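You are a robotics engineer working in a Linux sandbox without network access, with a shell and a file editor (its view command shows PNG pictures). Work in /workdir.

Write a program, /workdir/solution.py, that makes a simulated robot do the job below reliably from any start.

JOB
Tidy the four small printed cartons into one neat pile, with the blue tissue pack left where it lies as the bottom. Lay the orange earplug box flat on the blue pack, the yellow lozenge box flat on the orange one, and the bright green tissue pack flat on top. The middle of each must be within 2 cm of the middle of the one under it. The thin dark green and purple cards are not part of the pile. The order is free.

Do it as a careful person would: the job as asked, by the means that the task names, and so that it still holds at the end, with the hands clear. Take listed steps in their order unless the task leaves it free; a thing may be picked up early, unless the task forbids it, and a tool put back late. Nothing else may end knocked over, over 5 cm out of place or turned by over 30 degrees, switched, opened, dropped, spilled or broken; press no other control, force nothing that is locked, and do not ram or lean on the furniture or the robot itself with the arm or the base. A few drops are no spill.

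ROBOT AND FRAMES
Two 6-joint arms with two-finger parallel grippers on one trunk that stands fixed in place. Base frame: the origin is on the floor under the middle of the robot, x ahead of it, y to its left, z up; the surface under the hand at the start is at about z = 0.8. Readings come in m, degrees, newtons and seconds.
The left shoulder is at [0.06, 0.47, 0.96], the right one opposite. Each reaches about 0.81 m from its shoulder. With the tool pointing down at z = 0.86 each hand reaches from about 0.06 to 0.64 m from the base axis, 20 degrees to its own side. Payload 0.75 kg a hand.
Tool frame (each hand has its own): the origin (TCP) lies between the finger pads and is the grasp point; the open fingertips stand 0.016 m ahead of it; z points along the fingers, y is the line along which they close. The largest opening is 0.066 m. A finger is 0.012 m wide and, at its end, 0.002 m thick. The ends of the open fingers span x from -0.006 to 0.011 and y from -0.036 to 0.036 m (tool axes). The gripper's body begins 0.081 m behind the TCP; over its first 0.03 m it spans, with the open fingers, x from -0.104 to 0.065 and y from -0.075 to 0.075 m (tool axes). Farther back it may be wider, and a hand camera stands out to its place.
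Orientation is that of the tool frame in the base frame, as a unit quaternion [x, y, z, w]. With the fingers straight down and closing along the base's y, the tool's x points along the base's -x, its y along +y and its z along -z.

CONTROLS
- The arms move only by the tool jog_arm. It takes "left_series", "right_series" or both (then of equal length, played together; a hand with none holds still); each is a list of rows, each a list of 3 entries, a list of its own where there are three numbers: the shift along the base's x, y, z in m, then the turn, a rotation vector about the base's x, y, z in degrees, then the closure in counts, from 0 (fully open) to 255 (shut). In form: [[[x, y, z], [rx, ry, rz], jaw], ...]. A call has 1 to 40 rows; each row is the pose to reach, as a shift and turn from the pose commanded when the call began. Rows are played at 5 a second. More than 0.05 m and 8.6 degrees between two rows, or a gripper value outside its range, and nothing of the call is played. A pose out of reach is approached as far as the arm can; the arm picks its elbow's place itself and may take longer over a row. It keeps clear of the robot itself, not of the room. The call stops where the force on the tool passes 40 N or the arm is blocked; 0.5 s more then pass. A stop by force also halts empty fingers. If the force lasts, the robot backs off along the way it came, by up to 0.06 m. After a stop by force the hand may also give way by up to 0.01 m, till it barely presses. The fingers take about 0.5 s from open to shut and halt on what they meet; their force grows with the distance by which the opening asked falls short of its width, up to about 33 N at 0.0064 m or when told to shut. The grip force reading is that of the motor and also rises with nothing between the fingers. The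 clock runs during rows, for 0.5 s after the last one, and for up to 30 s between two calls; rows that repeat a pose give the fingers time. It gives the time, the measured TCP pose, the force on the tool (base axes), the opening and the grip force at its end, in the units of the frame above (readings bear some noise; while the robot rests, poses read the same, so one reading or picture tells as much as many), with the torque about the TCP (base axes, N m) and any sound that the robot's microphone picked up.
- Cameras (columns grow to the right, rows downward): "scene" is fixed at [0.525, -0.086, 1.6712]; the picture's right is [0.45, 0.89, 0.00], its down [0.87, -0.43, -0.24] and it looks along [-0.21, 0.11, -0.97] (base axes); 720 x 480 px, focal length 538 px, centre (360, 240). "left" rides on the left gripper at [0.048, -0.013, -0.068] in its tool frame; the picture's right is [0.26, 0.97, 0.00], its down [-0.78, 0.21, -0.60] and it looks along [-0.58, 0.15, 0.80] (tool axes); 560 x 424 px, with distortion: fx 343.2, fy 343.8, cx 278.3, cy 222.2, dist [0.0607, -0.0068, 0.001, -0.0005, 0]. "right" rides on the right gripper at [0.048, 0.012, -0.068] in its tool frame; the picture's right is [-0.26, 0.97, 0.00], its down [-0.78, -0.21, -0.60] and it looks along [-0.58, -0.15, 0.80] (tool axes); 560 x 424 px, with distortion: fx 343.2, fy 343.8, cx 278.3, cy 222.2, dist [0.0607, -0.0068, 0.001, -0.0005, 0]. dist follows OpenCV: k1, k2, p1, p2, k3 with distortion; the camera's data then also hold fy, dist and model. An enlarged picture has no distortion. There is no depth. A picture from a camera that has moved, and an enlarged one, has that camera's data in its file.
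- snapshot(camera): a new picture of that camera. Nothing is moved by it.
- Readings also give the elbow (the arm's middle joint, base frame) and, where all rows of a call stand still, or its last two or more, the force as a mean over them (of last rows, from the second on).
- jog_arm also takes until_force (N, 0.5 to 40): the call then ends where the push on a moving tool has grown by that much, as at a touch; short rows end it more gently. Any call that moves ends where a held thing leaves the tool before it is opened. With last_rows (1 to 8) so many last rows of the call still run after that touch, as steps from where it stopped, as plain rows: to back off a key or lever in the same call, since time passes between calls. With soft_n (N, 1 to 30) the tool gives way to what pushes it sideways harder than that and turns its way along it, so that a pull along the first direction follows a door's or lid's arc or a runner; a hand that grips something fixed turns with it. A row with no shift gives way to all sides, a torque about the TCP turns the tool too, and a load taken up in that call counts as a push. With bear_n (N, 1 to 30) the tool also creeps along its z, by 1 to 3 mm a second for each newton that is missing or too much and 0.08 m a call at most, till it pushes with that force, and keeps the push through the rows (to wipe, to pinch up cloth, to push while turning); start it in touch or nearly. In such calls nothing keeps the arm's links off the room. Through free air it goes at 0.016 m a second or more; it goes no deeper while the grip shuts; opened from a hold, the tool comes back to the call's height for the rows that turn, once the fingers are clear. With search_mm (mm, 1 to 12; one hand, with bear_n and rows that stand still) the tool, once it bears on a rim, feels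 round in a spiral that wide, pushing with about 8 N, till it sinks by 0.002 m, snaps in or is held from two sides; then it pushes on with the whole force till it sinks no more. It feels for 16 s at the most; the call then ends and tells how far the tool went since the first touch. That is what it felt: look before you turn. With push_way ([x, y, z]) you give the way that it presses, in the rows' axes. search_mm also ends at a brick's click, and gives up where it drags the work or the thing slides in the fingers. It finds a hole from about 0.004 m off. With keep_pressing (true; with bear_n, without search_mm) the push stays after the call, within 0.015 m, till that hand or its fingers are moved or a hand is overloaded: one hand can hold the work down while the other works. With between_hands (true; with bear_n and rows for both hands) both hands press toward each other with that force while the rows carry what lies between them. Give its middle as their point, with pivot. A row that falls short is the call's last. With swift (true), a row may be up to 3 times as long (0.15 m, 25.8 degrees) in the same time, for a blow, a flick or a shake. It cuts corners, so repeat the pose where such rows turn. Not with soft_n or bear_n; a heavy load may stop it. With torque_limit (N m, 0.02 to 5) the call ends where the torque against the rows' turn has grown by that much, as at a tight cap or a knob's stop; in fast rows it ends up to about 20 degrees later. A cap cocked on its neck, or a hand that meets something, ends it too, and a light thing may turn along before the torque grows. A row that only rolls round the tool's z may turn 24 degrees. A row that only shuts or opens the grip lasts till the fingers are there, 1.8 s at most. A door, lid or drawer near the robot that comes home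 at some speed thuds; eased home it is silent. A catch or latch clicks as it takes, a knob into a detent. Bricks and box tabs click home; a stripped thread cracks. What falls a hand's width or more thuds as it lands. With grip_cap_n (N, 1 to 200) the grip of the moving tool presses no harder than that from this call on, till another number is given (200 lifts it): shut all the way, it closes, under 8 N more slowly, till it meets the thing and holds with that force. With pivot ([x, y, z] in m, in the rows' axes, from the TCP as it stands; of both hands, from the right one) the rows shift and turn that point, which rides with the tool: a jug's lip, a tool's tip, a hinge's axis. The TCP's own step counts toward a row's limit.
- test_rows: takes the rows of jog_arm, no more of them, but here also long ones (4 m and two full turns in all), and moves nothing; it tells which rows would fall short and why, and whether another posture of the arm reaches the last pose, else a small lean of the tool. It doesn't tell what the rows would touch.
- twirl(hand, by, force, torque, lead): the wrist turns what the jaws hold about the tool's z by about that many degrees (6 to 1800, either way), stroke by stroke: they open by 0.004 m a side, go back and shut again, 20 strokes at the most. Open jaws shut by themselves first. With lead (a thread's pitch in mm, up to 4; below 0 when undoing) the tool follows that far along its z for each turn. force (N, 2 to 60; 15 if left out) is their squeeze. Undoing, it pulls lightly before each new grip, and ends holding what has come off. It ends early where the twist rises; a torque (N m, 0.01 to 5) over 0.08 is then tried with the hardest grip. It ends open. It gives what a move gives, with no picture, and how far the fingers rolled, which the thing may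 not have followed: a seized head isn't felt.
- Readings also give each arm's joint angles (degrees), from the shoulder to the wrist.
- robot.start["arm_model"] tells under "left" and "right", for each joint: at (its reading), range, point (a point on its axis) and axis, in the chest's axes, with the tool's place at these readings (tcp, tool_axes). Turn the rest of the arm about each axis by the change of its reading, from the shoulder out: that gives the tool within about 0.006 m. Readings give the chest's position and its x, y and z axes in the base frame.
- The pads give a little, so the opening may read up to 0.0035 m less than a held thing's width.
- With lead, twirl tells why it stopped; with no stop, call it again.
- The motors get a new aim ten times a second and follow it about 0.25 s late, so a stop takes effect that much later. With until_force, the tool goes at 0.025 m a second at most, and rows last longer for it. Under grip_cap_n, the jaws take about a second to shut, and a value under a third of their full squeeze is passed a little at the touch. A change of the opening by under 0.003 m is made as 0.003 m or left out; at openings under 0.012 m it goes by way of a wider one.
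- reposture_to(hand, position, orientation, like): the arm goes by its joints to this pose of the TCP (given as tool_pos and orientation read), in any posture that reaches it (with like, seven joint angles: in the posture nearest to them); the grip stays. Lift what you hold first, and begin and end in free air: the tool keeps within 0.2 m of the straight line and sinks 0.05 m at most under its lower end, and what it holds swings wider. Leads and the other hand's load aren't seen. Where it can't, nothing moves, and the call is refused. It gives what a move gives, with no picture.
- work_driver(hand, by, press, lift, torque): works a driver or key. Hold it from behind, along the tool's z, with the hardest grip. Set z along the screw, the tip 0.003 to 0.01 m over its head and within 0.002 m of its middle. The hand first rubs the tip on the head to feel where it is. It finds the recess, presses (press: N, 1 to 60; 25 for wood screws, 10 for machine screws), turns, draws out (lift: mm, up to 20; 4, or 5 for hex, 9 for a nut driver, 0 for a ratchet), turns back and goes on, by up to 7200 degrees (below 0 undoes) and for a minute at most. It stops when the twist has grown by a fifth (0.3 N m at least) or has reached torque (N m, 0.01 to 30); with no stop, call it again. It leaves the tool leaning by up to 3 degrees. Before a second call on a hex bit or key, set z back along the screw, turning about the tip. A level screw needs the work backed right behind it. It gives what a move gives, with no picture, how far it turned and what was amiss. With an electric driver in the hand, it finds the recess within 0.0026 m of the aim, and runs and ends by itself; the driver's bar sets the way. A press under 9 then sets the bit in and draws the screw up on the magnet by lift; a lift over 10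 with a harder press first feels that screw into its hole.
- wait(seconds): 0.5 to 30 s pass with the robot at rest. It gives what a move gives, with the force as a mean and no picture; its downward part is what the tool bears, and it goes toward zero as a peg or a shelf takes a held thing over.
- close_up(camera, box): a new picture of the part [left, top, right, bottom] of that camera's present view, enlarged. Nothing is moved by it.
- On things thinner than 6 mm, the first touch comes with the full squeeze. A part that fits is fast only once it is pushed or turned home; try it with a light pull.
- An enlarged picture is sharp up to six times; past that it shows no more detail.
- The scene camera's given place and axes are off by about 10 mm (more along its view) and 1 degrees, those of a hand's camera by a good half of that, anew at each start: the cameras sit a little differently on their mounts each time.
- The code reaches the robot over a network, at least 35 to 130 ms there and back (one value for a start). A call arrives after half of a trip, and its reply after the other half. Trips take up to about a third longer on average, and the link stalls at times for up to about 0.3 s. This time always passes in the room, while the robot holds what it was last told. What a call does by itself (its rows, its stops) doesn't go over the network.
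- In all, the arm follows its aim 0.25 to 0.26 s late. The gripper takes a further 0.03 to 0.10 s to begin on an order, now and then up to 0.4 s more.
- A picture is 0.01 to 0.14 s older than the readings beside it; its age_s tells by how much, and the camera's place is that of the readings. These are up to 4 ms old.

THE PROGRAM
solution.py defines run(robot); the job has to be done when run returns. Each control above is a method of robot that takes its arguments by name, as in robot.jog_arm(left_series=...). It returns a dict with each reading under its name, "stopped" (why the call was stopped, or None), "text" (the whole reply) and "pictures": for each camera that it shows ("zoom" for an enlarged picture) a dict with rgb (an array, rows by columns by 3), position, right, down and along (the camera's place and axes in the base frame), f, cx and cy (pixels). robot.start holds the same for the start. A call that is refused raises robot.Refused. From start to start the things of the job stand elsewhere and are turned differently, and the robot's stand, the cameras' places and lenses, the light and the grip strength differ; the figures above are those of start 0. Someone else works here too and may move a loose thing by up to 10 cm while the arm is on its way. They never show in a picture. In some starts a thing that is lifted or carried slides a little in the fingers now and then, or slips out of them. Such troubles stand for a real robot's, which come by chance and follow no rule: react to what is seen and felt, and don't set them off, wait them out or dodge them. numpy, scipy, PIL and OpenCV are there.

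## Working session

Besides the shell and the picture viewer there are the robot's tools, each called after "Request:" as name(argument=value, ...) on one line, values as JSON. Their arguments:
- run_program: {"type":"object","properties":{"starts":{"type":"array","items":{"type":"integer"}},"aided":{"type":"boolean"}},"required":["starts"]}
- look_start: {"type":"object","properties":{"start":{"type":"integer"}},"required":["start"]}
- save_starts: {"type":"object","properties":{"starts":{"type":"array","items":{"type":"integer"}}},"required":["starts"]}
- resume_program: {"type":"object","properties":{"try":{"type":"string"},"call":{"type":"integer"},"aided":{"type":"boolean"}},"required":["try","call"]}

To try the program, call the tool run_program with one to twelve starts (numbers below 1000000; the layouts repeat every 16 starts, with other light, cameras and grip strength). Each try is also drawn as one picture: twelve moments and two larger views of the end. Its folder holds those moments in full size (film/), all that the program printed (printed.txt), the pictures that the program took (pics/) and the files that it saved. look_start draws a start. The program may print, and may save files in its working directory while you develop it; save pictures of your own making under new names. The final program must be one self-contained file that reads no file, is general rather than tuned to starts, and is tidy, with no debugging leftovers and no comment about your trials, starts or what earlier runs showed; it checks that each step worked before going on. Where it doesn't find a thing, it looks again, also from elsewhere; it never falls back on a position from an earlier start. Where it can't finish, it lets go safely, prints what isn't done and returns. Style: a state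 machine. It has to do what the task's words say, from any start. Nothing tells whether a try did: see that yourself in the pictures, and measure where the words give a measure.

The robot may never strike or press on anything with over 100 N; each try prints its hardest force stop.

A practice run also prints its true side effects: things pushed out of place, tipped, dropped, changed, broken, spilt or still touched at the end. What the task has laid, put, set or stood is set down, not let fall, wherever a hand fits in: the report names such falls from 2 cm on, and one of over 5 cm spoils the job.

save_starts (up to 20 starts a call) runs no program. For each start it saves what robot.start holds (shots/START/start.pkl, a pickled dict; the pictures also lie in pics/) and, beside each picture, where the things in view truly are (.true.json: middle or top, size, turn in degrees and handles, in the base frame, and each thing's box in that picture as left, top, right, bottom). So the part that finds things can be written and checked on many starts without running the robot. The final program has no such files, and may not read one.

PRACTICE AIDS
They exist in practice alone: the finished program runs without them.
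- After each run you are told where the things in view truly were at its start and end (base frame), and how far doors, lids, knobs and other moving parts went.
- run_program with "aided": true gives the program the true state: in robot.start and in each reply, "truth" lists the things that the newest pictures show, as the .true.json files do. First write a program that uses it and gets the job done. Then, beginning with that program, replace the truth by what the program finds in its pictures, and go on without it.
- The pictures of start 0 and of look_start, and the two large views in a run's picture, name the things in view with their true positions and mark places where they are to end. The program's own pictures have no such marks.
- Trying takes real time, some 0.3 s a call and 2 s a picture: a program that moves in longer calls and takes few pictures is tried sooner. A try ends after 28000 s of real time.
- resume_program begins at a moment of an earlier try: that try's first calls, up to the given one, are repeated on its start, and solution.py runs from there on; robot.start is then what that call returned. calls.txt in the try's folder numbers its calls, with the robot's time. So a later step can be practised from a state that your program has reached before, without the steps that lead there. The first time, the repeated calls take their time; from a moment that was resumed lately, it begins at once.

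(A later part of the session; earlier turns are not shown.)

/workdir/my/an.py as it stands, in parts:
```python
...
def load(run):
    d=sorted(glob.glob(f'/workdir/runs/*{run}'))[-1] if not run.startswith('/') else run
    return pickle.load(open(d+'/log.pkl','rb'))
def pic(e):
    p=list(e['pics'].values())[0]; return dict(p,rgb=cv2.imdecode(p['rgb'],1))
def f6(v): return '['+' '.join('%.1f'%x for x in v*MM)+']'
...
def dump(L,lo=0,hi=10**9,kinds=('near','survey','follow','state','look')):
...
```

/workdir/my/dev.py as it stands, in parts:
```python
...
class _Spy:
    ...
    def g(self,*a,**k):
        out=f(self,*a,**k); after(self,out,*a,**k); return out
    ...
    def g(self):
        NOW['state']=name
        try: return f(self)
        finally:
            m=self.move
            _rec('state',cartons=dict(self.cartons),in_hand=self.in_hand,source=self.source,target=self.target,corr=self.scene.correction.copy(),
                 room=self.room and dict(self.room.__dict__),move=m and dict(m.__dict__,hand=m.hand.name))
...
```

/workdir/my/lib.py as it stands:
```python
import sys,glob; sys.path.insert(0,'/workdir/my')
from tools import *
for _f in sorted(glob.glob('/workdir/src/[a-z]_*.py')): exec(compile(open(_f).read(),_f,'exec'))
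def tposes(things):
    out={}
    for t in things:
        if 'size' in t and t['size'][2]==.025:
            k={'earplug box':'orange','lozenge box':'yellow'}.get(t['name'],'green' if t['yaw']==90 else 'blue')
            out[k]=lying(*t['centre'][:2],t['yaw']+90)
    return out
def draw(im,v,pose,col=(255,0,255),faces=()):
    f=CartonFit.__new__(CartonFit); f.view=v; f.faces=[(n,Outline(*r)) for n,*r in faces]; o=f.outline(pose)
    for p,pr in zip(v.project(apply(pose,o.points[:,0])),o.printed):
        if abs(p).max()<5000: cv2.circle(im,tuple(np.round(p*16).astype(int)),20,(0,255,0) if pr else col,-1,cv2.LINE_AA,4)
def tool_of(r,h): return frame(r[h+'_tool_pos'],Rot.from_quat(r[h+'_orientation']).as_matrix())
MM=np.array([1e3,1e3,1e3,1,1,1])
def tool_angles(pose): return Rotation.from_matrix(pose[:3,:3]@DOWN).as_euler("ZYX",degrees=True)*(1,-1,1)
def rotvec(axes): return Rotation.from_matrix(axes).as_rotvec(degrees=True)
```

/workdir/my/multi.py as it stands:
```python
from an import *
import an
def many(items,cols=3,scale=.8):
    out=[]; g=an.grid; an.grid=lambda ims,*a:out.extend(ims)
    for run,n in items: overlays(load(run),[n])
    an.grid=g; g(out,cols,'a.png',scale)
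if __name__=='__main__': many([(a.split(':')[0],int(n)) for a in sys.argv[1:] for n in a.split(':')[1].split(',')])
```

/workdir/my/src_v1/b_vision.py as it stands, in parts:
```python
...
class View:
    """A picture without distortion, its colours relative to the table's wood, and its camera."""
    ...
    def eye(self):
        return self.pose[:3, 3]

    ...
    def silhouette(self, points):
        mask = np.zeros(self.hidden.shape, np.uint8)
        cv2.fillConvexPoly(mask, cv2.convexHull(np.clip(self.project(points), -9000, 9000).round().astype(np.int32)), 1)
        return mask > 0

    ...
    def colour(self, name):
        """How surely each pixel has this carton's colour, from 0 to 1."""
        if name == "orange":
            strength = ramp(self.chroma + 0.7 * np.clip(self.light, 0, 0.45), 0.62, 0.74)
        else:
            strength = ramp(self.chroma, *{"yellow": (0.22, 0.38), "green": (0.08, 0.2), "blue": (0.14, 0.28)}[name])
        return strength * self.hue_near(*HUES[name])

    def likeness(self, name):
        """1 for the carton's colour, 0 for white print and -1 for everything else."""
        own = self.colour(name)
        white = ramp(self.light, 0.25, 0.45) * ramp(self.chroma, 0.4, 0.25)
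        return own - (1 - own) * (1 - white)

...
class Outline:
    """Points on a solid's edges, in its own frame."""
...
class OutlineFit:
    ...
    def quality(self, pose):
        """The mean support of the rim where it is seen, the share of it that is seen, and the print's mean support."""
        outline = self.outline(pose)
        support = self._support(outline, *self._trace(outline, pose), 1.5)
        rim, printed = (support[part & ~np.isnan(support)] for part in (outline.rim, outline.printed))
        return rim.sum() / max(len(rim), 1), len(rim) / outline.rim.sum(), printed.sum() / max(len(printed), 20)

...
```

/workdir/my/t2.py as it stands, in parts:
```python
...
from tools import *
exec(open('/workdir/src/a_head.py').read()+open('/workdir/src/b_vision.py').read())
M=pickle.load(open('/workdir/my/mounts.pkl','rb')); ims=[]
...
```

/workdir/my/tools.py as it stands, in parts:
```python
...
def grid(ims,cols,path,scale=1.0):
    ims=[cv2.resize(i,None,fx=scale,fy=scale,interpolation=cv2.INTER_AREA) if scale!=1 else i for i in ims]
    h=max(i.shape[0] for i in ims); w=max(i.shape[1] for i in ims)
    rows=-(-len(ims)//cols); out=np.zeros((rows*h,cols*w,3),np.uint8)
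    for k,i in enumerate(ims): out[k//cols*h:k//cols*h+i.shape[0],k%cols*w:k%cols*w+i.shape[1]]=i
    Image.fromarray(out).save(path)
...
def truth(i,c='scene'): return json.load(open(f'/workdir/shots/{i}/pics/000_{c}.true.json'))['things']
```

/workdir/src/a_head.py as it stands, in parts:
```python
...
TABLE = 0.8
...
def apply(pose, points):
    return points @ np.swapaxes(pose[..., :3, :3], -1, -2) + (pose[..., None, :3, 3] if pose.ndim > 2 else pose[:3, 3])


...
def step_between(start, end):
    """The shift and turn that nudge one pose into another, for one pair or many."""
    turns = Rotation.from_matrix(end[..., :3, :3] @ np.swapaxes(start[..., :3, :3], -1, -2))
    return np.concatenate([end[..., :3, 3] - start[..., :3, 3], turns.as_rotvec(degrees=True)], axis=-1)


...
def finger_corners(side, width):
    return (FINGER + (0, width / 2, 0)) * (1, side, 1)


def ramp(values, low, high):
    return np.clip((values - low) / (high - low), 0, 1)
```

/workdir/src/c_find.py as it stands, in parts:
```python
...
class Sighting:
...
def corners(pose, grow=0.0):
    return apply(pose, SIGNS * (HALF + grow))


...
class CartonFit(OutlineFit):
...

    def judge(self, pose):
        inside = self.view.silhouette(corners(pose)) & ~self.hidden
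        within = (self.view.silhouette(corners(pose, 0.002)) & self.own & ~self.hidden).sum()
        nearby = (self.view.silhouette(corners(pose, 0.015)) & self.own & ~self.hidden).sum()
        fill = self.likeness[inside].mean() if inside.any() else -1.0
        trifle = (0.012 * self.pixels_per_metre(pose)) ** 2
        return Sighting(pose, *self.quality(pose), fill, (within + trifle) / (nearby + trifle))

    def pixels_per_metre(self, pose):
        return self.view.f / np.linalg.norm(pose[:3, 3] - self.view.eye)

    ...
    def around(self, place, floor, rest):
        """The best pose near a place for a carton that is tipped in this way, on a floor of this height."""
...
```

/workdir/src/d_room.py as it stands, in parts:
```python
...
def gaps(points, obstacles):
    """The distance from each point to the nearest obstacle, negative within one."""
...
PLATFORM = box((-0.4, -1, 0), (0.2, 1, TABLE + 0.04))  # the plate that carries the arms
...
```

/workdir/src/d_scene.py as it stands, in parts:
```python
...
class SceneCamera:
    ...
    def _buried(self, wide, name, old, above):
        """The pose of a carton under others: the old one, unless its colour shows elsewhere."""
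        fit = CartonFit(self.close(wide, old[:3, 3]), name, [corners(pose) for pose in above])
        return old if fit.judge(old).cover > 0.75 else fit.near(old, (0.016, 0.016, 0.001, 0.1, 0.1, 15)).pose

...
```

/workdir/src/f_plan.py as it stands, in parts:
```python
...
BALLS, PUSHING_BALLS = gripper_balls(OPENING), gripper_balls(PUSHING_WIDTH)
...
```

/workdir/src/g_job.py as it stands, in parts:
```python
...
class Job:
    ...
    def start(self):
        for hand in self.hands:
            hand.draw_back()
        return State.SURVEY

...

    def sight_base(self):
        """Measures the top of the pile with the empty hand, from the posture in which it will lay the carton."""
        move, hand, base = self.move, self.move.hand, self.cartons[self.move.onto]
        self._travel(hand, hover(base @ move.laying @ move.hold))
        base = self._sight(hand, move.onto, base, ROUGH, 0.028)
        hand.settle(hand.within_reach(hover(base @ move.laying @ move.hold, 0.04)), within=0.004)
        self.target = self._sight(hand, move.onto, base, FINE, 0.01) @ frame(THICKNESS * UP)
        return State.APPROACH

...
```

```bash
cd /workdir/my && python - <<'E'
from an import *
L=load('012_start1')
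for e in L:
    if e['kind']=='call' and e['name']=='jog_arm' and (182<=e['n']<=187 or 208<=e['n']<=212):
        r=e['reply']; rows=e['args']['right_series']
        print(e['n'],len(rows),np.round(rows[-1][0],4),np.round(rows[-1][1],1),r['right_tool_pos'],r['right_joint angles'],r['right_wrist_force'],[k for k in r if not k.startswith(('left','right','chest'))])
    if e['kind']=='follow' and (182<=e['n']<=187 or 208<=e['n']<=212): print('    err',f6(step_between(e['goal'],e['pose'])))
E
python multi.py 012_start1:185,84,86,91,246,249 012_start15:271,275,281
```

```text
182 4 [ 0.0102  0.0069 -0.0192] [ 3.2 -0.9 -1.8] [0.2524, -0.014, 0.8499] [85.3, 36.9, 0.0, 91.9, -58.9, 64.5, 123.4] [-2.2, -13.4, 4.4] ['stopped', 't']
    err [1.3 2.0 0.7 0.2 0.2 0.2]
184 3 [ 0.0131 -0.0079 -0.0173] [-1.1 -0.   0. ] [0.266, -0.0176, 0.8366] [83.7, 38.4, 0.0, 92.5, -60.8, 62.8, 124.8] [-0.7, 4.5, 5.8] ['stopped', 't']
    err [0.1 -0.8 -0.0 0.0 -0.3 -0.2]
186 5 [ 0.0202  0.0054 -0.0115] [0.9 0.3 0.3] [0.2757, -0.0157, 0.8299] [82.4, 39.4, 0.0, 91.8, -61.3, 61.4, 124.5] [-1.6, -12.0, 5.6] ['stopped', 't']
    err [-9.7 1.7 8.9 0.2 -0.0 -0.1]
187 3 [0. 0. 0.] [0. 0. 0.] [0.2761, -0.0154, 0.8299] [82.4, 39.4, 0.0, 91.7, -61.3, 61.3, 124.5] [-2.4, -9.8, 5.0] ['stopped', 't']
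208 2 [-0.0012  0.0064  0.0183] [3.  0.1 0.5] [0.2513, -0.0177, 0.8474] [85.5, 36.9, 0.0, 92.5, -58.9, 64.8, 123.8] [0.5, 16.4, -8.9] ['stopped', 't']
    err [0.2 -2.0 -1.8 -0.1 0.2 -0.1]
210 3 [ 0.0156  0.0001 -0.0248] [-1.1  0.1  0.3] [0.2662, -0.0167, 0.8382] [83.7, 38.3, 0.0, 92.3, -60.6, 62.9, 124.3] [-2.2, -14.5, 4.3] ['stopped', 't']
    err [-0.0 0.2 1.4 -0.1 -0.3 -0.0]
212 5 [ 0.0195  0.0015 -0.0155] [0.5 0.2 0.2] [0.2858, -0.0148, 0.8219] [81.2, 40.7, 0.0, 91.1, -62.1, 60.1, 124.5] [-2.8, -13.4, 5.4] ['stopped', 't']
    err [0.6 2.5 0.8 0.0 0.0 0.0]
```

View /workdir/my/a.png

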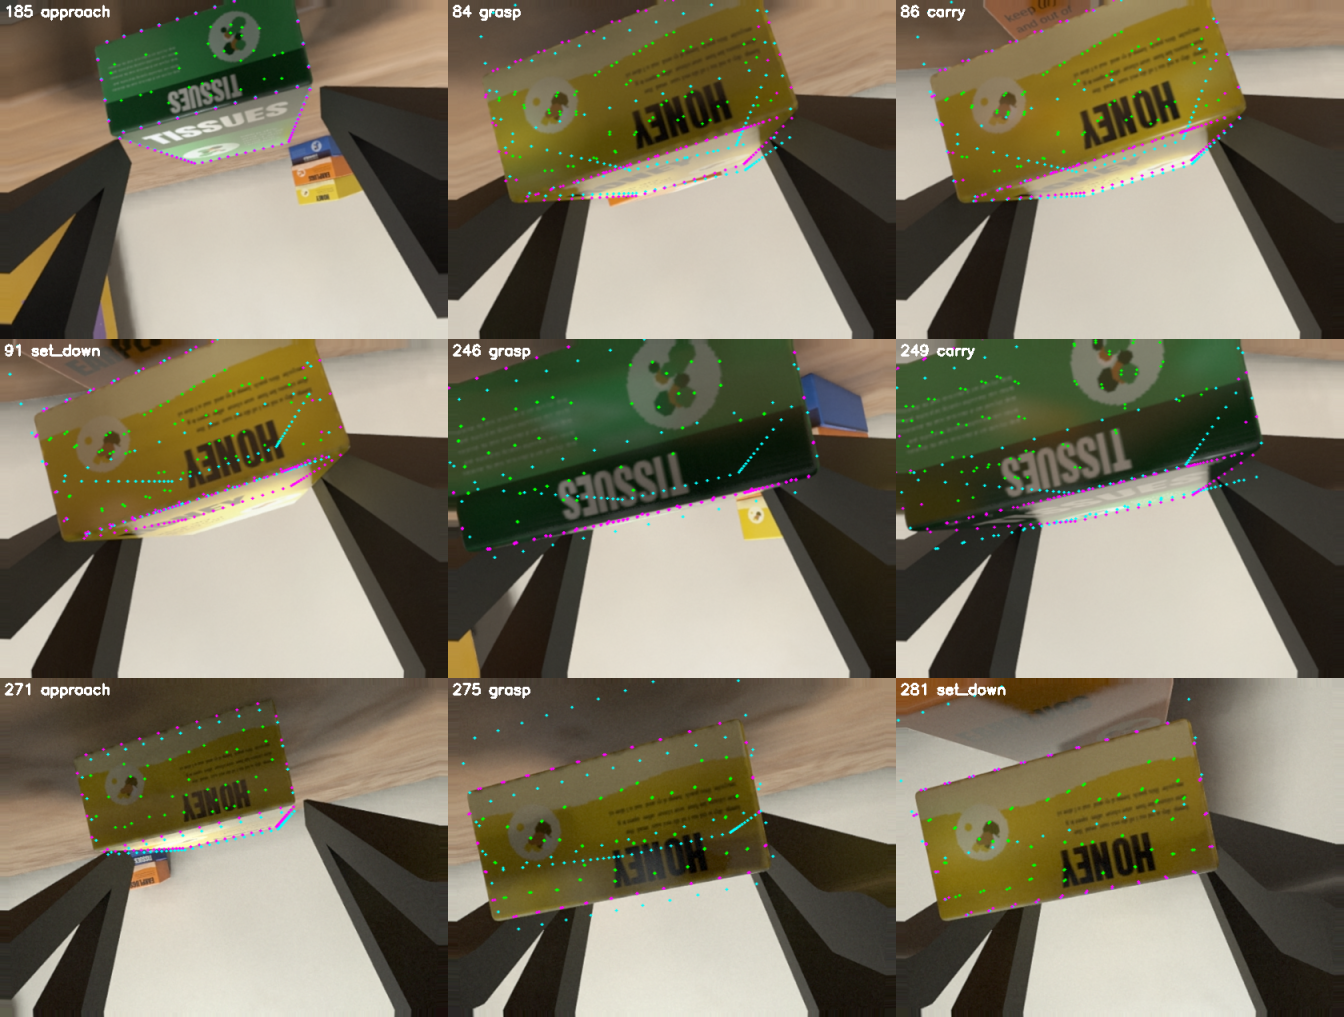

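```bash
cd /workdir/my && python - <<'E'
from an import *
L=load('012_start1')
e=[e for e in L if e['kind']=='call' and e['n']==186][0]
open('/workdir/solution.py','w').write(f'''
def run(robot):
    rows={e['args']['right_series']!r}
    print(robot.test_rows(right_series=rows)["text"])
    print(robot.jog_arm(right_series=rows)["text"])
''')
print([ (x['n'],x['t']) for x in L if x['kind']=='call' and 183<=x['n']<=187])
E
sed -n 183,188p ../runs/012_start1/calls.txt
```

```text
[(183, 218.6), (184, 220.1), (185, 220.1), (186, 221.5), (187, 222.7)]
183 218.7 s snapshot
184 220.1 s jog_arm
185 220.2 s snapshot
186 221.5 s jog_arm
187 222.7 s jog_arm
188 224.4 s jog_arm
```

Request:
resume_program(try="012_start1", call=185, aided=true)

```text
start 1: the program ran to its end; ended at 221 s after 2 calls; force stops 0; side effects: none; picture: runs/013_start1/film.png
truly, at the start (base frame, m): earplug box middle [0.406, -0.158, 0.812], turned 90.0 degrees; tissue pack middle [0.57, 0.061, 0.812], turned -58.0 degrees; lozenge box middle [0.436, 0.087, 0.812], turned 90.0 degrees; tissue pack middle [0.319, -0.005, 0.812], turned 90.0 degrees; calculator plus key middle [0.341, 0.279, 0.824], slid to -0.0 (shut 0.0, open 0.002); calculator minus key middle [0.373, 0.279, 0.824], slid to -0.0 (shut 0.0, open 0.002); calculator times key middle [0.405, 0.279, 0.824], slid to -0.0 (shut 0.0, open 0.002); calculator divide key middle [0.437, 0.279, 0.824], slid to -0.0 (shut 0.0, open 0.002); calculator equals key middle [0.341, 0.313, 0.824], slid to -0.0 (shut 0.0, open 0.002); calculator three key middle [0.373, 0.313, 0.824], slid to -0.0 (shut 0.0, open 0.002); calculator six key middle [0.405, 0.313, 0.824], slid to -0.0 (shut 0.0, open 0.002); calculator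 nine key middle [0.437, 0.313, 0.824], slid to -0.0 (shut 0.0, open 0.002); calculator zero key middle [0.341, 0.347, 0.824], slid to -0.0 (shut 0.0, open 0.002); calculator two key middle [0.373, 0.347, 0.824], slid to -0.0 (shut 0.0, open 0.002); arcade game left button middle [0.385, -0.37, 0.882], slid to -0.0 (shut 0.0, open 0.003); calculator middle [0.42, 0.33, 0.811], turned -90.0 degrees
truly, at the end (base frame, m): earplug box middle [0.568, 0.06, 0.837], turned 122.0 degrees; tissue pack middle [0.571, 0.062, 0.812], turned -58.0 degrees; lozenge box middle [0.57, 0.061, 0.862], turned 126.0 degrees; tissue pack middle [0.296, -0.019, 0.812], turned 88.0 degrees; calculator plus key middle [0.341, 0.279, 0.824], slid to -0.0 (shut 0.0, open 0.002); calculator minus key middle [0.373, 0.279, 0.824], slid to -0.0 (shut 0.0, open 0.002); calculator times key middle [0.405, 0.279, 0.824], slid to -0.0 (shut 0.0, open 0.002); calculator equals key middle [0.341, 0.313, 0.824], slid to -0.0 (shut 0.0, open 0.002); calculator divide key middle [0.437, 0.279, 0.824], slid to -0.0 (shut 0.0, open 0.002); calculator three key middle [0.373, 0.313, 0.824], slid to -0.0 (shut 0.0, open 0.002); calculator six key middle [0.405, 0.313, 0.824], slid to -0.0 (shut 0.0, open 0.002); calculator nine key middle [0.437, 0.313, 0.824], slid to -0.0 (shut 0.0, open 0.002); calculator zero key middle [0.341, 0.347, 0.824], slid to -0.0 (shut 0.0, open 0.002); arcade game left button middle [0.385, -0.37, 0.882], slid to -0.0 (shut 0.0, open 0.003); calculator middle [0.42, 0.33, 0.811], turned -90.0 degrees; calculator two key middle [0.373, 0.347, 0.824], slid to -0.0 (shut 0.0, open 0.002)
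truly, parts that move: calculator plus key slides from 0 (shut) to 2 (open) mm: -0 at the start, -0 to -0 on the way, -0 at the end; calculator minus key slides from 0 (shut) to 2 (open) mm: -0 at the start, -0 to -0 on the way, -0 at the end; calculator times key slides from 0 (shut) to 2 (open) mm: -0 at the start, -0 to -0 on the way, -0 at the end; calculator divide key slides from 0 (shut) to 2 (open) mm: -0 at the start, -0 to -0 on the way, -0 at the end; calculator equals key slides from 0 (shut) to 2 (open) mm: -0 at the start, -0 to -0 on the way, -0 at the end; calculator three key slides from 0 (shut) to 2 (open) mm: -0 at the start, -0 to -0 on the way, -0 at the end; calculator six key slides from 0 (shut) to 2 (open) mm: -0 at the start, -0 to -0 on the way, -0 at the end; calculator nine key slides from 0 (shut) to 2 (open) mm: -0 at the start, -0 to -0 on the way, -0 at the end
every row is in reach
t: 221.4
left_tool_pos: [-0.0004, 0.262, 0.9524]
left_orientation: [0.796, 0.605, -0.004, 0.005]
left_wrist_force: [0.3, -0.5, 0.0]
left_wrist_torque: [0.0, -0.03, -0.02]
left_grip_width: 0.066
left_grip_force: 0.1
left_joint angles: [106.4, -23.7, 0.0, 134.5, -0.2, 68.6, 0.9]
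left_elbow: [0.0791, 0.5339, 1.2588]
right_tool_pos: [0.2757, -0.0159, 0.8301]
right_orientation: [0.034, 0.902, 0.007, 0.43]
right_wrist_force: [-2.9, -14.3, 6.1]
right_wrist_torque: [-0.14, -0.03, -0.33]
right_grip_width: 0.0658
right_grip_force: 0.1
right_joint angles: [82.4, 39.3, 0.0, 92.0, -61.6, 61.3, 124.7]
right_elbow: [0.091, -0.2359, 1.154]
right hand out of reach, approached as far as the arm can: row 3 (row 3: the arm would meet the robot's body; short by 0.005 m and 0.0 degrees)
right joints allow a turn about the tool's z of: [30.0, 0.0]
chest position: [-0.0001, -0.0001, 0.96]
chest axes: [[1.0, 0.0, 0.0], [0.0, 1.0, 0.0], [0.0, 0.0, 1.0]]
```

```bash
cd /workdir/my && python - <<'E'
from an import *
keys={}
for d in sorted(glob.glob('/workdir/runs/01[012]*')):
    try: L=load(d)
    except Exception: continue
    for e in L:
        if e['kind']=='call':
            for k,v in e['reply'].items():
                keys[k]=keys.get(k,0)+1
                if 'reach' in k:
                    h=k.split()[0]; T=tool_of(e['reply'],h); P=apply(T,BALLS[:,:3]); g=gaps(P,[PLATFORM])-BALLS[:,3]
                    print(d[-11:],e['n'],e['state'],h,T[:3,3].round(3),tool_angles(T).round(),str(v)[:110],'gap %.3f'%g.min(),BALLS[g.argmin()])
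print(keys)
L=load('012_start1')
for n in (184,186,210,212):
    e=[e for e in L if e['kind']=='call' and e['n']==n][0];T=tool_of(e['reply'],'right'); P=apply(T,BALLS[:,:3]); g=gaps(P,[PLATFORM])-BALLS[:,3]; print(n,g.min(),BALLS[g.argmin()],P[g.argmin()])
E
```

```text
/011_start8 69 approach right [ 0.417 -0.087  0.886] [41. 56.  6.] row 5 (row 5: joint 4 at its end (1 is at the shoulder); short by 0.014 m and 4.0 degrees) gap 0.129 [ 0.0198  0.072  -0.102   0.006 ]
/011_start8 74 park right [ 0.394 -0.111  0.951] [43. 55.  7.] row 2 (row 2: the arm can't take that pose from this posture; short by 0.003 m and 2.0 degrees) gap 0.148 [ 0.054   0.0135 -0.076   0.016 ]
/011_start8 76 park right [ 0.394 -0.111  0.952] [43. 55.  7.] row 2 (row 2: the arm can't take that pose from this posture; short by 0.005 m and 4.0 degrees) gap 0.151 [ 0.054   0.0135 -0.076   0.016 ]
/011_start8 93 approach right [ 0.388 -0.126  0.916] [41. 57.  6.] row 5 (row 5: joint 4 at its end (1 is at the shoulder); short by 0.012 m and 4.0 degrees) gap 0.118 [ 0.054   0.0135 -0.076   0.016 ]
/011_start8 98 park right [ 0.36  -0.155  0.969] [42. 56.  7.] row 2 (row 2: the arm can't take that pose from this posture; short by 0.003 m and 2.0 degrees) gap 0.138 [ 0.054   0.0135 -0.076   0.016 ]
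/011_start8 115 approach right [ 0.416 -0.088  0.888] [41. 56.  6.] row 5 (row 5: joint 4 at its end (1 is at the shoulder); short by 0.014 m and 4.0 degrees) gap 0.129 [ 0.0198  0.072  -0.102   0.006 ]
/012_start1 186 approach right [ 0.276 -0.016  0.83 ] [-6. 51.  4.] row 3 (row 3: the arm would meet the robot's body; short by 0.005 m and 0.0 degrees) gap -0.020 [ 0.054  -0.0135 -0.076   0.016 ]
/012_start1 287 put_aside right [ 0.332 -0.124  0.827] [44. 66. -1.] row 1 (row 1: joint 6 at its end (1 is at the shoulder); short by 0.004 m and 1.0 degrees) gap 0.009 [ 0.0198  0.072  -0.102   0.006 ]
{'stopped': 3908, 't': 2644, 'left_tool_pos': 2644, 'left_orientation': 2644, 'left_wrist_force': 2644, 'left_wrist_torque': 2644, 'left_grip_width': 2644, 'left_grip_force': 2644, 'left_joint angles': 2644, 'left_elbow': 2644, 'right_tool_pos': 2644, 'right_orientation': 2644, 'right_wrist_force': 2644, 'right_wrist_torque': 2644, 'right_grip_width': 2644, 'right_grip_force': 2644, 'right_joint angles': 2644, 'right_elbow': 2644, "left joints allow a turn about the tool's z of": 780, 'chest position': 2644, 'chest axes': 2644, "right joints allow a turn about the tool's z of": 1864, 'taken': 812, '5.67 times; it has an f, cx and cy of its own': 7, '5.45 times; it has an f, cx and cy of its own': 13, '5.52 times; it has an f, cx and cy of its own': 8, 'left_mean force': 156, 'right_mean force': 156, '5.50 times; it has an f, cx and cy of its own': 4, '5.33 times; it has an f, cx and cy of its own': 22, '5.22 times; it has an f, cx and cy of its own': 23, '5.54 times; it has an f, cx and cy of its own': 6, '5.62 times; it has an f, cx and cy of its own': 4, '5.65 times; it has an f, cx and cy of its own': 2, '5.39 times; it has an f, cx and cy of its own': 3, '5.11 times; it has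 an f, cx and cy of its own': 10, '5.03 times; it has an f, cx and cy of its own': 3, '5.14 times; it has an f, cx and cy of its own': 23, '4.95 times; it has an f, cx and cy of its own': 3, 'stopped in row 4 (right hand)': 1, '4.83 times; it has an f, cx and cy of its own': 1, '4.80 times; it has an f, cx and cy of its own': 7, '4.74 times; it has an f, cx and cy of its own': 8, '6.96 times; it has an f, cx and cy of its own': 1, '6.92 times; it has an f, cx and cy of its own': 5, '6.99 times; it has an f, cx and cy of its own': 1, '6.86 times; it has an f, cx and cy of its own': 3, '6.73 times; it has an f, cx and cy of its own': 3, '5.07 times; it has an f, cx and cy of its own': 1, '5.58 times; it has an f, cx and cy of its own': 5, '6.26 times; it has an f, cx and cy of its own': 9, '6.55 times; it has an f, cx and cy of its own': 2, '6.15 times; it has an f, cx and cy of its own': 10, '6.32 times; it has an f, cx and cy of its own': 6, '6.00 times; it has an f, cx and cy of its own': 16, '6.40 times; it has an f, cx and cy of its own': 5, '6.49 times; it has an f, cx and cy of its own': 1, '6.58 times; it has an f, cx and cy of its own': 3, 'right hand out of reach, approached as far as the arm can': 8, '4.75 times; it has an f, cx and cy of its own': 18, '4.66 times; it has an f, cx and cy of its own': 6, '4.77 times; it has an f, cx and cy of its own': 3, '4.65 times; it has an f, cx and cy of its own': 11, '4.71 times; it has an f, cx and cy of its own': 2, '4.49 times; it has an f, cx and cy of its own': 8, 'stopped in row 10 (right hand)': 1, '4.39 times; it has an f, cx and cy of its own': 8, '4.53 times; it has an f, cx and cy of its own': 3, '5.93 times; it has an f, cx and cy of its own': 9, '5.95 times; it has an f, cx and cy of its own': 4, '5.37 times;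 it has an f, cx and cy of its own': 4, '5.78 times; it has an f, cx and cy of its own': 9, '5.81 times; it has an f, cx and cy of its own': 1, '5.05 times; it has an f, cx and cy of its own': 4, '5.00 times; it has an f, cx and cy of its own': 2, '5.41 times; it has an f, cx and cy of its own': 3, '4.90 times; it has an f, cx and cy of its own': 7, '5.04 times; it has an f, cx and cy of its own': 3, '4.62 times; it has an f, cx and cy of its own': 4, '4.29 times; it has an f, cx and cy of its own': 11, '4.40 times; it has an f, cx and cy of its own': 6, '4.25 times; it has an f, cx and cy of its own': 4, '4.16 times; it has an f, cx and cy of its own': 3, '4.07 times; it has an f, cx and cy of its own': 1, '4.17 times; it has an f, cx and cy of its own': 2, '3.93 times; it has an f, cx and cy of its own': 1, '4.03 times; it has an f, cx and cy of its own': 1, '4.36 times; it has an f, cx and cy of its own': 1, '4.50 times; it has an f, cx and cy of its own': 4, '4.26 times; it has an f, cx and cy of its own': 1, '6.37 times; it has an f, cx and cy of its own': 8, '6.23 times; it has an f, cx and cy of its own': 17, '6.67 times; it has an f, cx and cy of its own': 8, 'stops so far': 205, 'stopped in row 2 (right hand)': 1, '6.21 times; it has an f, cx and cy of its own': 6, '5.85 times; it has an f, cx and cy of its own': 7, '6.05 times; it has an f, cx and cy of its own': 4, '4.44 times; it has an f, cx and cy of its own': 4, '4.64 times; it has an f, cx and cy of its own': 1, '4.56 times; it has an f, cx and cy of its own': 1, '4.57 times; it has an f, cx and cy of its own': 3, '5.18 times; it has an f, cx and cy of its own': 15, '6.10 times; it has an f, cx and cy of its own': 2, '5.71 times; it has an f, cx and cy of its own': 1, '5.90 times; it has an f, cx and cy of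 its own': 5, '6.08 times; it has an f, cx and cy of its own': 6, '5.76 times; it has an f, cx and cy of its own': 2}
184 -0.014326649708873526 [ 0.054  -0.0135 -0.076   0.016 ] [ 0.1723 -0.0256  0.8417]
186 -0.020396530167051327 [ 0.054  -0.0135 -0.076   0.016 ] [ 0.182  -0.024   0.8356]
210 -0.012471164274449817 [ 0.054  -0.0135 -0.076   0.016 ] [ 0.1725 -0.0248  0.8435]
212 -0.02383599573908389 [ 0.054  -0.0135 -0.076   0.016 ] [ 0.1922 -0.0233  0.8278]
```

```bash
cd /workdir/my && cat > data.py <<'E'
from an import *
def sightings(pattern,states):
    """(run, n, view, best near entry) for hand pictures"""
    for d in sorted(glob.glob(f'/workdir/runs/{pattern}')):
        try: L=load(d)
        except Exception: continue
        calls={e['n']:e for e in L if e['kind']=='call'}; looks={e['n']:e for e in L if e['kind']=='look'}; byn={}
        for e in L:
            if e['kind']=='near' and e['state'] in states and e['n'] in looks and 'name' in e: byn.setdefault(e['n'],[]).append(e)
        for n,es in byn.items():
            def view(n=n,es=es):
                v=View(pic(calls[n])); lk=looks[n]; v.pose=lk['tool']@lk['mount']
                for side in (-1,1): v.hidden|=v.silhouette(apply(lk['tool'],finger_corners(side,lk['width'])))
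                v.pose=es[0]['cam']; return v
            yield d.split('/')[-1],n,view,es,calls[n],looks[n]
def faces_of(e): return [(n,Outline(*r)) for n,*r in e['faces']]
E
cat > t_orange.py <<'E'
from data import *
import matplotlib; matplotlib.use('Agg'); import matplotlib.pyplot as plt
I=[];O=[];rs=np.random.default_rng(0)
for run,n,view,es,c,lk in sightings('01[12]*',('approach','sight_base','align')):
    e=max(es,key=lambda e:e['support']+e['printed'])
    if e['name']!='orange' or e['support']+e['printed']<0.85 or (run=='012_start5' and n>130): continue
    v=view(); ins=v.silhouette(corners(e['pose'],-.002))&~v.hidden; out=~v.silhouette(corners(e['pose'],.003))&~v.hidden
    F=np.dstack([v.light,v.features[...,1],v.features[...,2],v.colour('orange')])
    for m,S in((ins,I),(out,O)):
        x=F[m]; S.append(x[rs.integers(len(x),size=3000)])
I=np.vstack(I);O=np.vstack(O); print(len(I)//3000,(I[:,3]>.5).mean(),(O[:,3]>.5).mean())
pickle.dump((I,O),open('orange.pkl','wb'))
fig,ax=plt.subplots(2,3,figsize=(15,9))
for k,(lo,hi) in enumerate(((-3,-.6),(-.6,-.1),(-.1,2))):
    for r,S in enumerate((I,O)):
        s=S[(S[:,0]>lo)&(S[:,0]<=hi)]; ax[r,k].hist2d(s[:,1],s[:,2],bins=70,range=[[0,1.3],[0,1.8]],norm=matplotlib.colors.LogNorm()); ax[r,k].set_title(('in','out')[r]+' light %s..%s'%(lo,hi)); ax[r,k].grid()
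plt.tight_layout(); plt.savefig('a.png',dpi=80)
E
python t_orange.py
```

```text
Traceback (most recent call last):
  File "/workdir/my/t_orange.py", line 2, in <module>
    import matplotlib; matplotlib.use('Agg'); import matplotlib.pyplot as plt
    ^^^^^^^^^^^^^^^^^
ModuleNotFoundError: No module named 'matplotlib'
```

View /workdir/my/a.png

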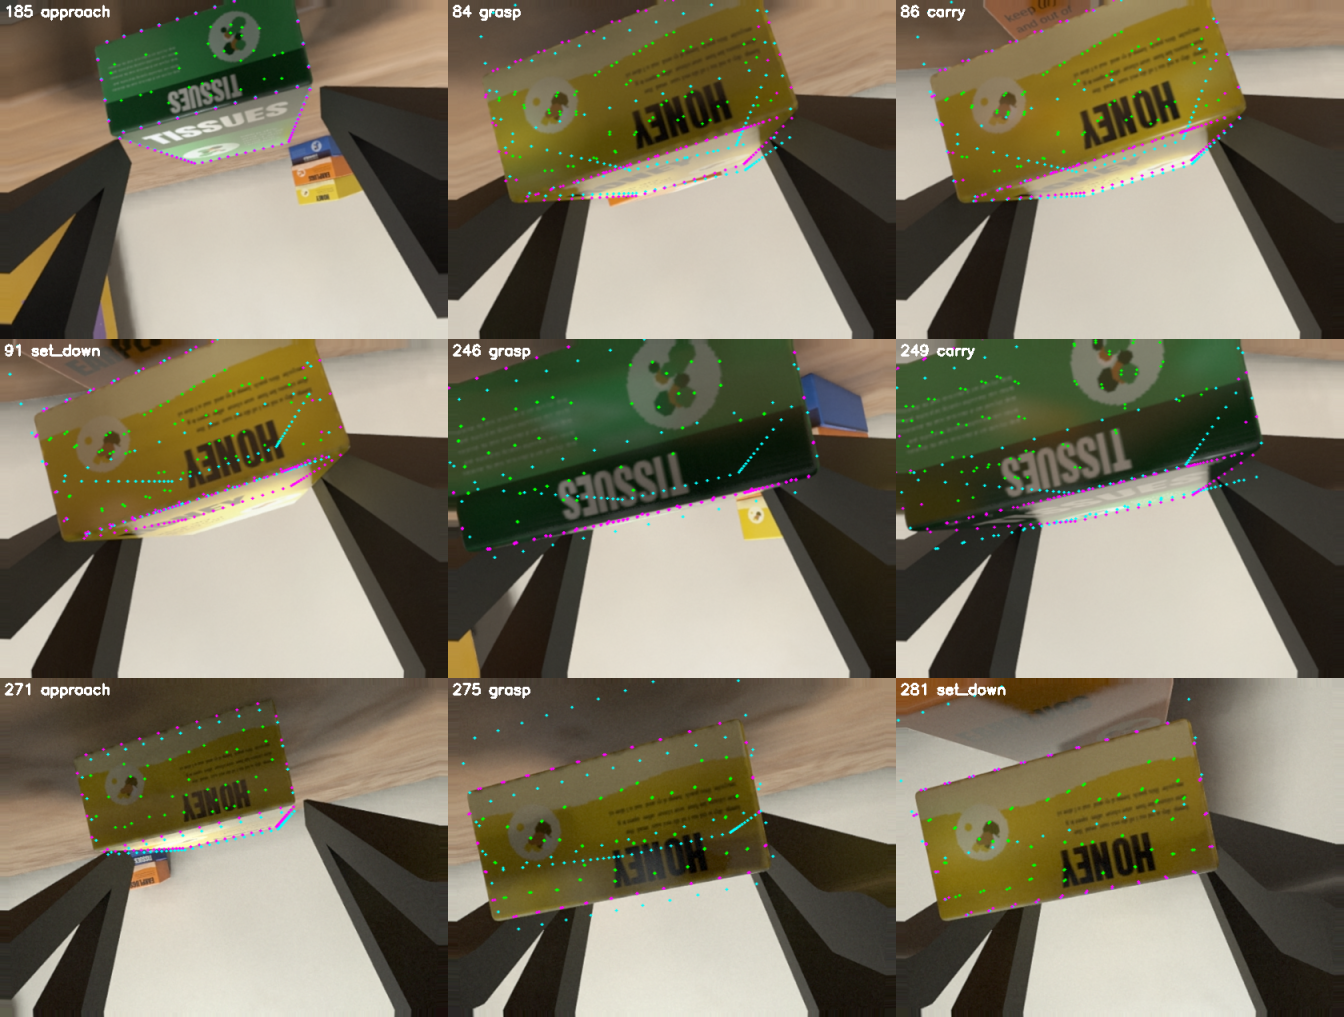

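```bash
cd /workdir/my && cat > t_orange.py <<'E'
from data import *
I=[];O=[];rs=np.random.default_rng(0)
for run,n,view,es,c,lk in sightings('01[12]*',('approach','sight_base','align')):
    e=max(es,key=lambda e:e['support']+e['printed'])
    if e['name']!='orange' or e['support']+e['printed']<0.85 or (run=='012_start5' and n>130): continue
    v=view(); ins=v.silhouette(corners(e['pose'],-.002))&~v.hidden; out=~v.silhouette(corners(e['pose'],.003))&~v.hidden
    F=np.dstack([v.light,v.features[...,1],v.features[...,2],v.colour('orange')])
    for m,S in((ins,I),(out,O)):
        x=F[m]; S.append(x[rs.integers(len(x),size=3000)])
I=np.vstack(I);O=np.vstack(O); print(len(I)//3000,(I[:,3]>.5).mean(),(O[:,3]>.5).mean())
pickle.dump((I,O),open('orange.pkl','wb'))
ims=[]
for lo,hi in ((-3,-.6),(-.6,-.1),(-.1,2)):
    im=np.zeros((90,65,3),np.uint8)
    for ch,S in ((0,I),(1,O)):
        s=S[(S[:,0]>lo)&(S[:,0]<=hi)]; H=np.histogram2d(s[:,2],s[:,1],bins=(90,65),range=[[0,1.8],[0,1.3]])[0]
        im[...,ch]=np.clip(np.log1p(H)*45,0,255)
    im=cv2.resize(im[::-1],None,fx=6,fy=6,interpolation=cv2.INTER_NEAREST); im[::-60][:,::3]=120; im[::3,::60]=120; ims.append(im)
grid(ims,3,'a.png')
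E
python t_orange.py
```

```text
123 0.7772113821138211 0.04021138211382114
```

View /workdir/my/a.png

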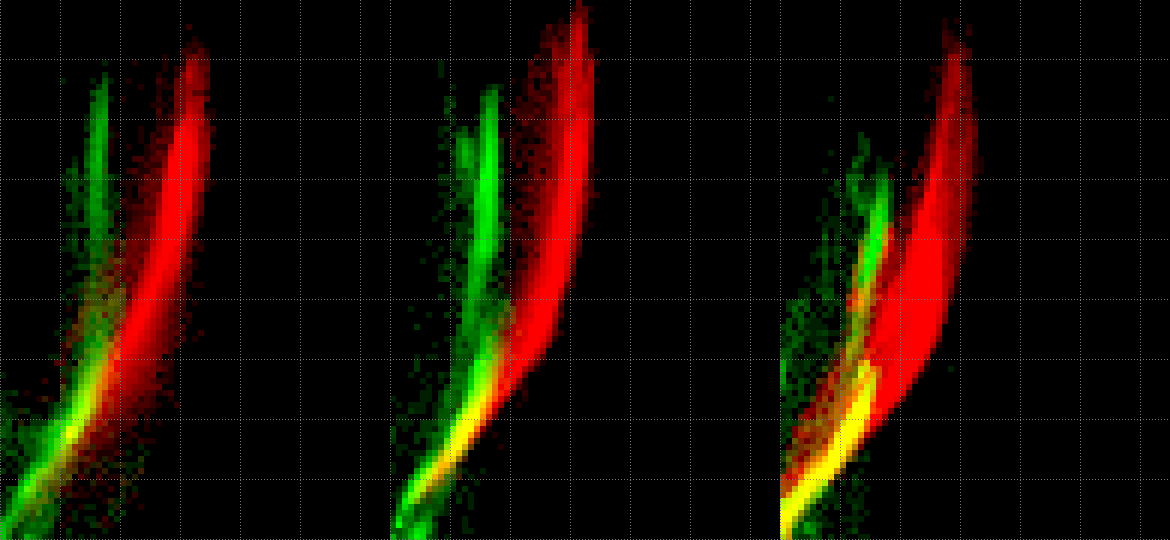

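```bash
cd /workdir/my && cat > t_orange2.py <<'E'
from data import *
I,O=pickle.load(open('orange.pkl','rb'))
SI=[];SO=[]
for i in range(56):
    s=start(i); v=View(s['pictures']['scene']); T=tposes(truth(i))
    if 'orange' not in T: continue
    fit=CartonFit(v,'orange'); p=fit.around(T['orange'][:3,3],TABLE,np.eye(3))
    if p.seen<.8 or p.support<.6: continue
    F=np.dstack([v.light,v.features[...,1],v.features[...,2],v.colour('orange')])
    SI.append(F[v.silhouette(corners(p.pose,-.002))&~fit.hidden]); SO.append(F[~v.silhouette(corners(p.pose,.004))][::7])
def rule(F,k,th,w):
    l,a,b=F[:,0],F[:,1],F[:,2]; h=np.degrees(np.arctan2(b,a))
    return ramp(a+k*np.clip(l,0,.45),th-.03,th+.03)*ramp(abs(h-60),w+4,w-4)>.5
def rep(f):
    hi=np.array([f(x).mean() for x in I.reshape(-1,3000,4)]); ho=np.array([f(x).mean() for x in O.reshape(-1,3000,4)])
    si=np.array([f(x).mean() for x in SI]); so=np.array([f(x).mean() for x in SO])
    return 'hand in min %.2f p10 %.2f med %.2f | out max %.3f p90 %.3f || scene in min %.2f p10 %.2f med %.2f | out max %.4f'%(hi.min(),*np.percentile(hi,[10,50]),ho.max(),np.percentile(ho,90),si.min(),*np.percentile(si,[10,50]),so.max())
print('old',rep(lambda F:F[:,3]>.5))
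for k in (.2,.3,.4):
  for th in (.39,.41,.43): print(k,th,rep(lambda F:rule(F,k,th,14)))
E
python t_orange2.py
```

```text
old hand in min 0.26 p10 0.67 med 0.80 | out max 0.341 p90 0.152 || scene in min 0.32 p10 0.64 med 0.68 | out max 0.0177
0.2 0.39 hand in min 0.10 p10 0.56 med 0.78 | out max 0.069 p90 0.000 || scene in min 0.00 p10 0.09 med 0.58 | out max 0.0012
0.2 0.41 hand in min 0.10 p10 0.53 med 0.75 | out max 0.014 p90 0.000 || scene in min 0.00 p10 0.05 med 0.50 | out max 0.0011
0.2 0.43 hand in min 0.08 p10 0.51 med 0.72 | out max 0.001 p90 0.000 || scene in min 0.00 p10 0.02 med 0.39 | out max 0.0010
0.3 0.39 hand in min 0.10 p10 0.58 med 0.79 | out max 0.204 p90 0.000 || scene in min 0.04 p10 0.11 med 0.61 | out max 0.0013
0.3 0.41 hand in min 0.10 p10 0.55 med 0.77 | out max 0.087 p90 0.000 || scene in min 0.01 p10 0.07 med 0.57 | out max 0.0011
0.3 0.43 hand in min 0.08 p10 0.52 med 0.74 | out max 0.064 p90 0.000 || scene in min 0.00 p10 0.05 med 0.49 | out max 0.0010
0.4 0.39 hand in min 0.10 p10 0.60 med 0.80 | out max 0.261 p90 0.032 || scene in min 0.08 p10 0.32 med 0.64 | out max 0.0014
0.4 0.41 hand in min 0.10 p10 0.56 med 0.78 | out max 0.228 p90 0.001 || scene in min 0.04 p10 0.13 med 0.61 | out max 0.0012
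0.4 0.43 hand in min 0.09 p10 0.53 med 0.75 | out max 0.160 p90 0.000 || scene in min 0.02 p10 0.07 med 0.56 | out max 0.0011
```

```bash
cd /workdir/my && sed -i '/^for k in (.2/,$d' t_orange2.py && cat >> t_orange2.py <<'E'
for l0 in (.0,.1,.15,.2):
  for k in (.6,1.2):
    print(l0,k,rep(lambda F:F[:,3]*ramp(F[:,1]+k*np.clip(F[:,0]-l0,0,1),.38,.44)>.5))
E
python t_orange2.py
```

```text
old hand in min 0.26 p10 0.67 med 0.80 | out max 0.341 p90 0.152 || scene in min 0.32 p10 0.64 med 0.68 | out max 0.0177
0.0 0.6 hand in min 0.20 p10 0.60 med 0.78 | out max 0.253 p90 0.054 || scene in min 0.07 p10 0.51 med 0.66 | out max 0.0013
0.0 1.2 hand in min 0.26 p10 0.64 med 0.78 | out max 0.259 p90 0.079 || scene in min 0.32 p10 0.58 med 0.67 | out max 0.0013
0.1 0.6 hand in min 0.09 p10 0.53 med 0.76 | out max 0.204 p90 0.021 || scene in min 0.03 p10 0.11 med 0.58 | out max 0.0012
0.1 1.2 hand in min 0.22 p10 0.60 med 0.77 | out max 0.249 p90 0.055 || scene in min 0.07 p10 0.47 med 0.65 | out max 0.0012
0.15 0.6 hand in min 0.09 p10 0.53 med 0.75 | out max 0.136 p90 0.002 || scene in min 0.03 p10 0.07 med 0.52 | out max 0.0012
0.15 1.2 hand in min 0.10 p10 0.55 med 0.77 | out max 0.233 p90 0.054 || scene in min 0.04 p10 0.15 med 0.62 | out max 0.0012
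0.2 0.6 hand in min 0.09 p10 0.53 med 0.74 | out max 0.097 p90 0.000 || scene in min 0.00 p10 0.03 med 0.38 | out max 0.0011
0.2 1.2 hand in min 0.09 p10 0.53 med 0.75 | out max 0.189 p90 0.039 || scene in min 0.03 p10 0.09 med 0.54 | out max 0.0012
```

```bash
cd /workdir && python - <<'E'
import re
def sub(f,a,b):
    s=open(f).read(); assert s.count(a)==1,(f,a,s.count(a)); open(f,'w').write(s.replace(a,b))
sub('src/b_vision.py','''            strength = ramp(self.chroma + 0.7 * np.clip(self.light, 0, 0.45), 0.62, 0.74)
''','''            glare = np.clip(self.light, 0, 0.45)
            strength = ramp(self.chroma + 0.7 * glare, 0.62, 0.74) * ramp(self.features[..., 1] + 1.2 * glare, 0.38, 0.44)
''')
sub('src/c_find.py','''    def judge(self, pose):
        inside = self.view.silhouette(corners(pose)) & ~self.hidden
        within = (self.view.silhouette(corners(pose, 0.002)) & self.own & ~self.hidden).sum()
        nearby = (self.view.silhouette(corners(pose, 0.015)) & self.own & ~self.hidden).sum()
        fill = self.likeness[inside].mean() if inside.any() else -1.0
        trifle = (0.012 * self.pixels_per_metre(pose)) ** 2
        return Sighting(pose, *self.quality(pose), fill, (within + trifle) / (nearby + trifle))
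''','''    def cover(self, pose, any_shade=False):
        """The share of the carton's colour nearby that lies within the outline; mostly only the shades found there count."""
        within, nearby = (self.view.silhouette(corners(pose, grow)) & self.own & ~self.hidden for grow in (0.002, 0.015))
        shades = np.clip(self.view.features[..., 1:] / 0.1 + 20, 0, 39).astype(int) @ (40, 1)
        counts = np.bincount(shades[within], minlength=1600)
        spilt = (any_shade | (counts[shades[nearby & ~within]] > 0.02 * within.sum())).sum()
        return 1 - spilt / (spilt + within.sum() + (0.012 * self.pixels_per_metre(pose)) ** 2)

    def judge(self, pose):
        inside = self.view.silhouette(corners(pose)) & ~self.hidden
        return Sighting(pose, *self.quality(pose), self.likeness[inside].mean() if inside.any() else -1.0, self.cover(pose))
''')
sub('src/d_scene.py','fit.judge(old).cover > 0.75','fit.cover(old, any_shade=True) > 0.75')
E
cd my && cat > t_cov.py <<'E'
from data import *
R=[]
for run,n,view,es,c,lk in sightings('012*',('approach','sight_base','align')):
    e=max(es,key=lambda e:e['support']+e['printed'])
    fit=CartonFit(view(),e['name'],faces=faces_of(e)); s=fit.judge(e['pose']); R.append((s.cover,e['cover'],s.support+s.printed))
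    if s.cover<.9 or s.support+s.printed<.85: print(run,n,e['name'],'sup %.2f prn %.2f seen %.2f cover %.2f was %.2f'%(s.support,s.printed,s.seen,s.cover,e['cover']))
print(len(R))
E
python t_cov.py; nproc
```

```text
012_start10 32 orange sup 0.28 prn 0.01 seen 0.62 cover 0.99 was 0.98
012_start12 14 green sup 0.67 prn 0.18 seen 0.71 cover 1.00 was 1.00
012_start12 35 orange sup 0.62 prn 0.38 seen 1.00 cover 0.84 was 0.84
012_start13 15 yellow sup 0.77 prn 0.07 seen 0.57 cover 1.00 was 1.00
012_start14 55 orange sup 0.67 prn 0.41 seen 0.91 cover 0.83 was 0.75
012_start15 30 orange sup 0.61 prn 0.34 seen 0.86 cover 0.88 was 0.86
012_start15 53 orange sup 0.61 prn 0.32 seen 0.88 cover 0.89 was 0.86
012_start15 73 blue sup 0.77 prn 0.07 seen 0.36 cover 0.66 was 0.66
012_start15 92 orange sup 0.65 prn 0.39 seen 0.84 cover 0.84 was 0.82
012_start9 25 yellow sup 0.59 prn 0.15 seen 0.59 cover 0.98 was 0.97
012_start9 49 orange sup 0.71 prn 0.51 seen 1.00 cover 0.75 was 0.62
294
2
```

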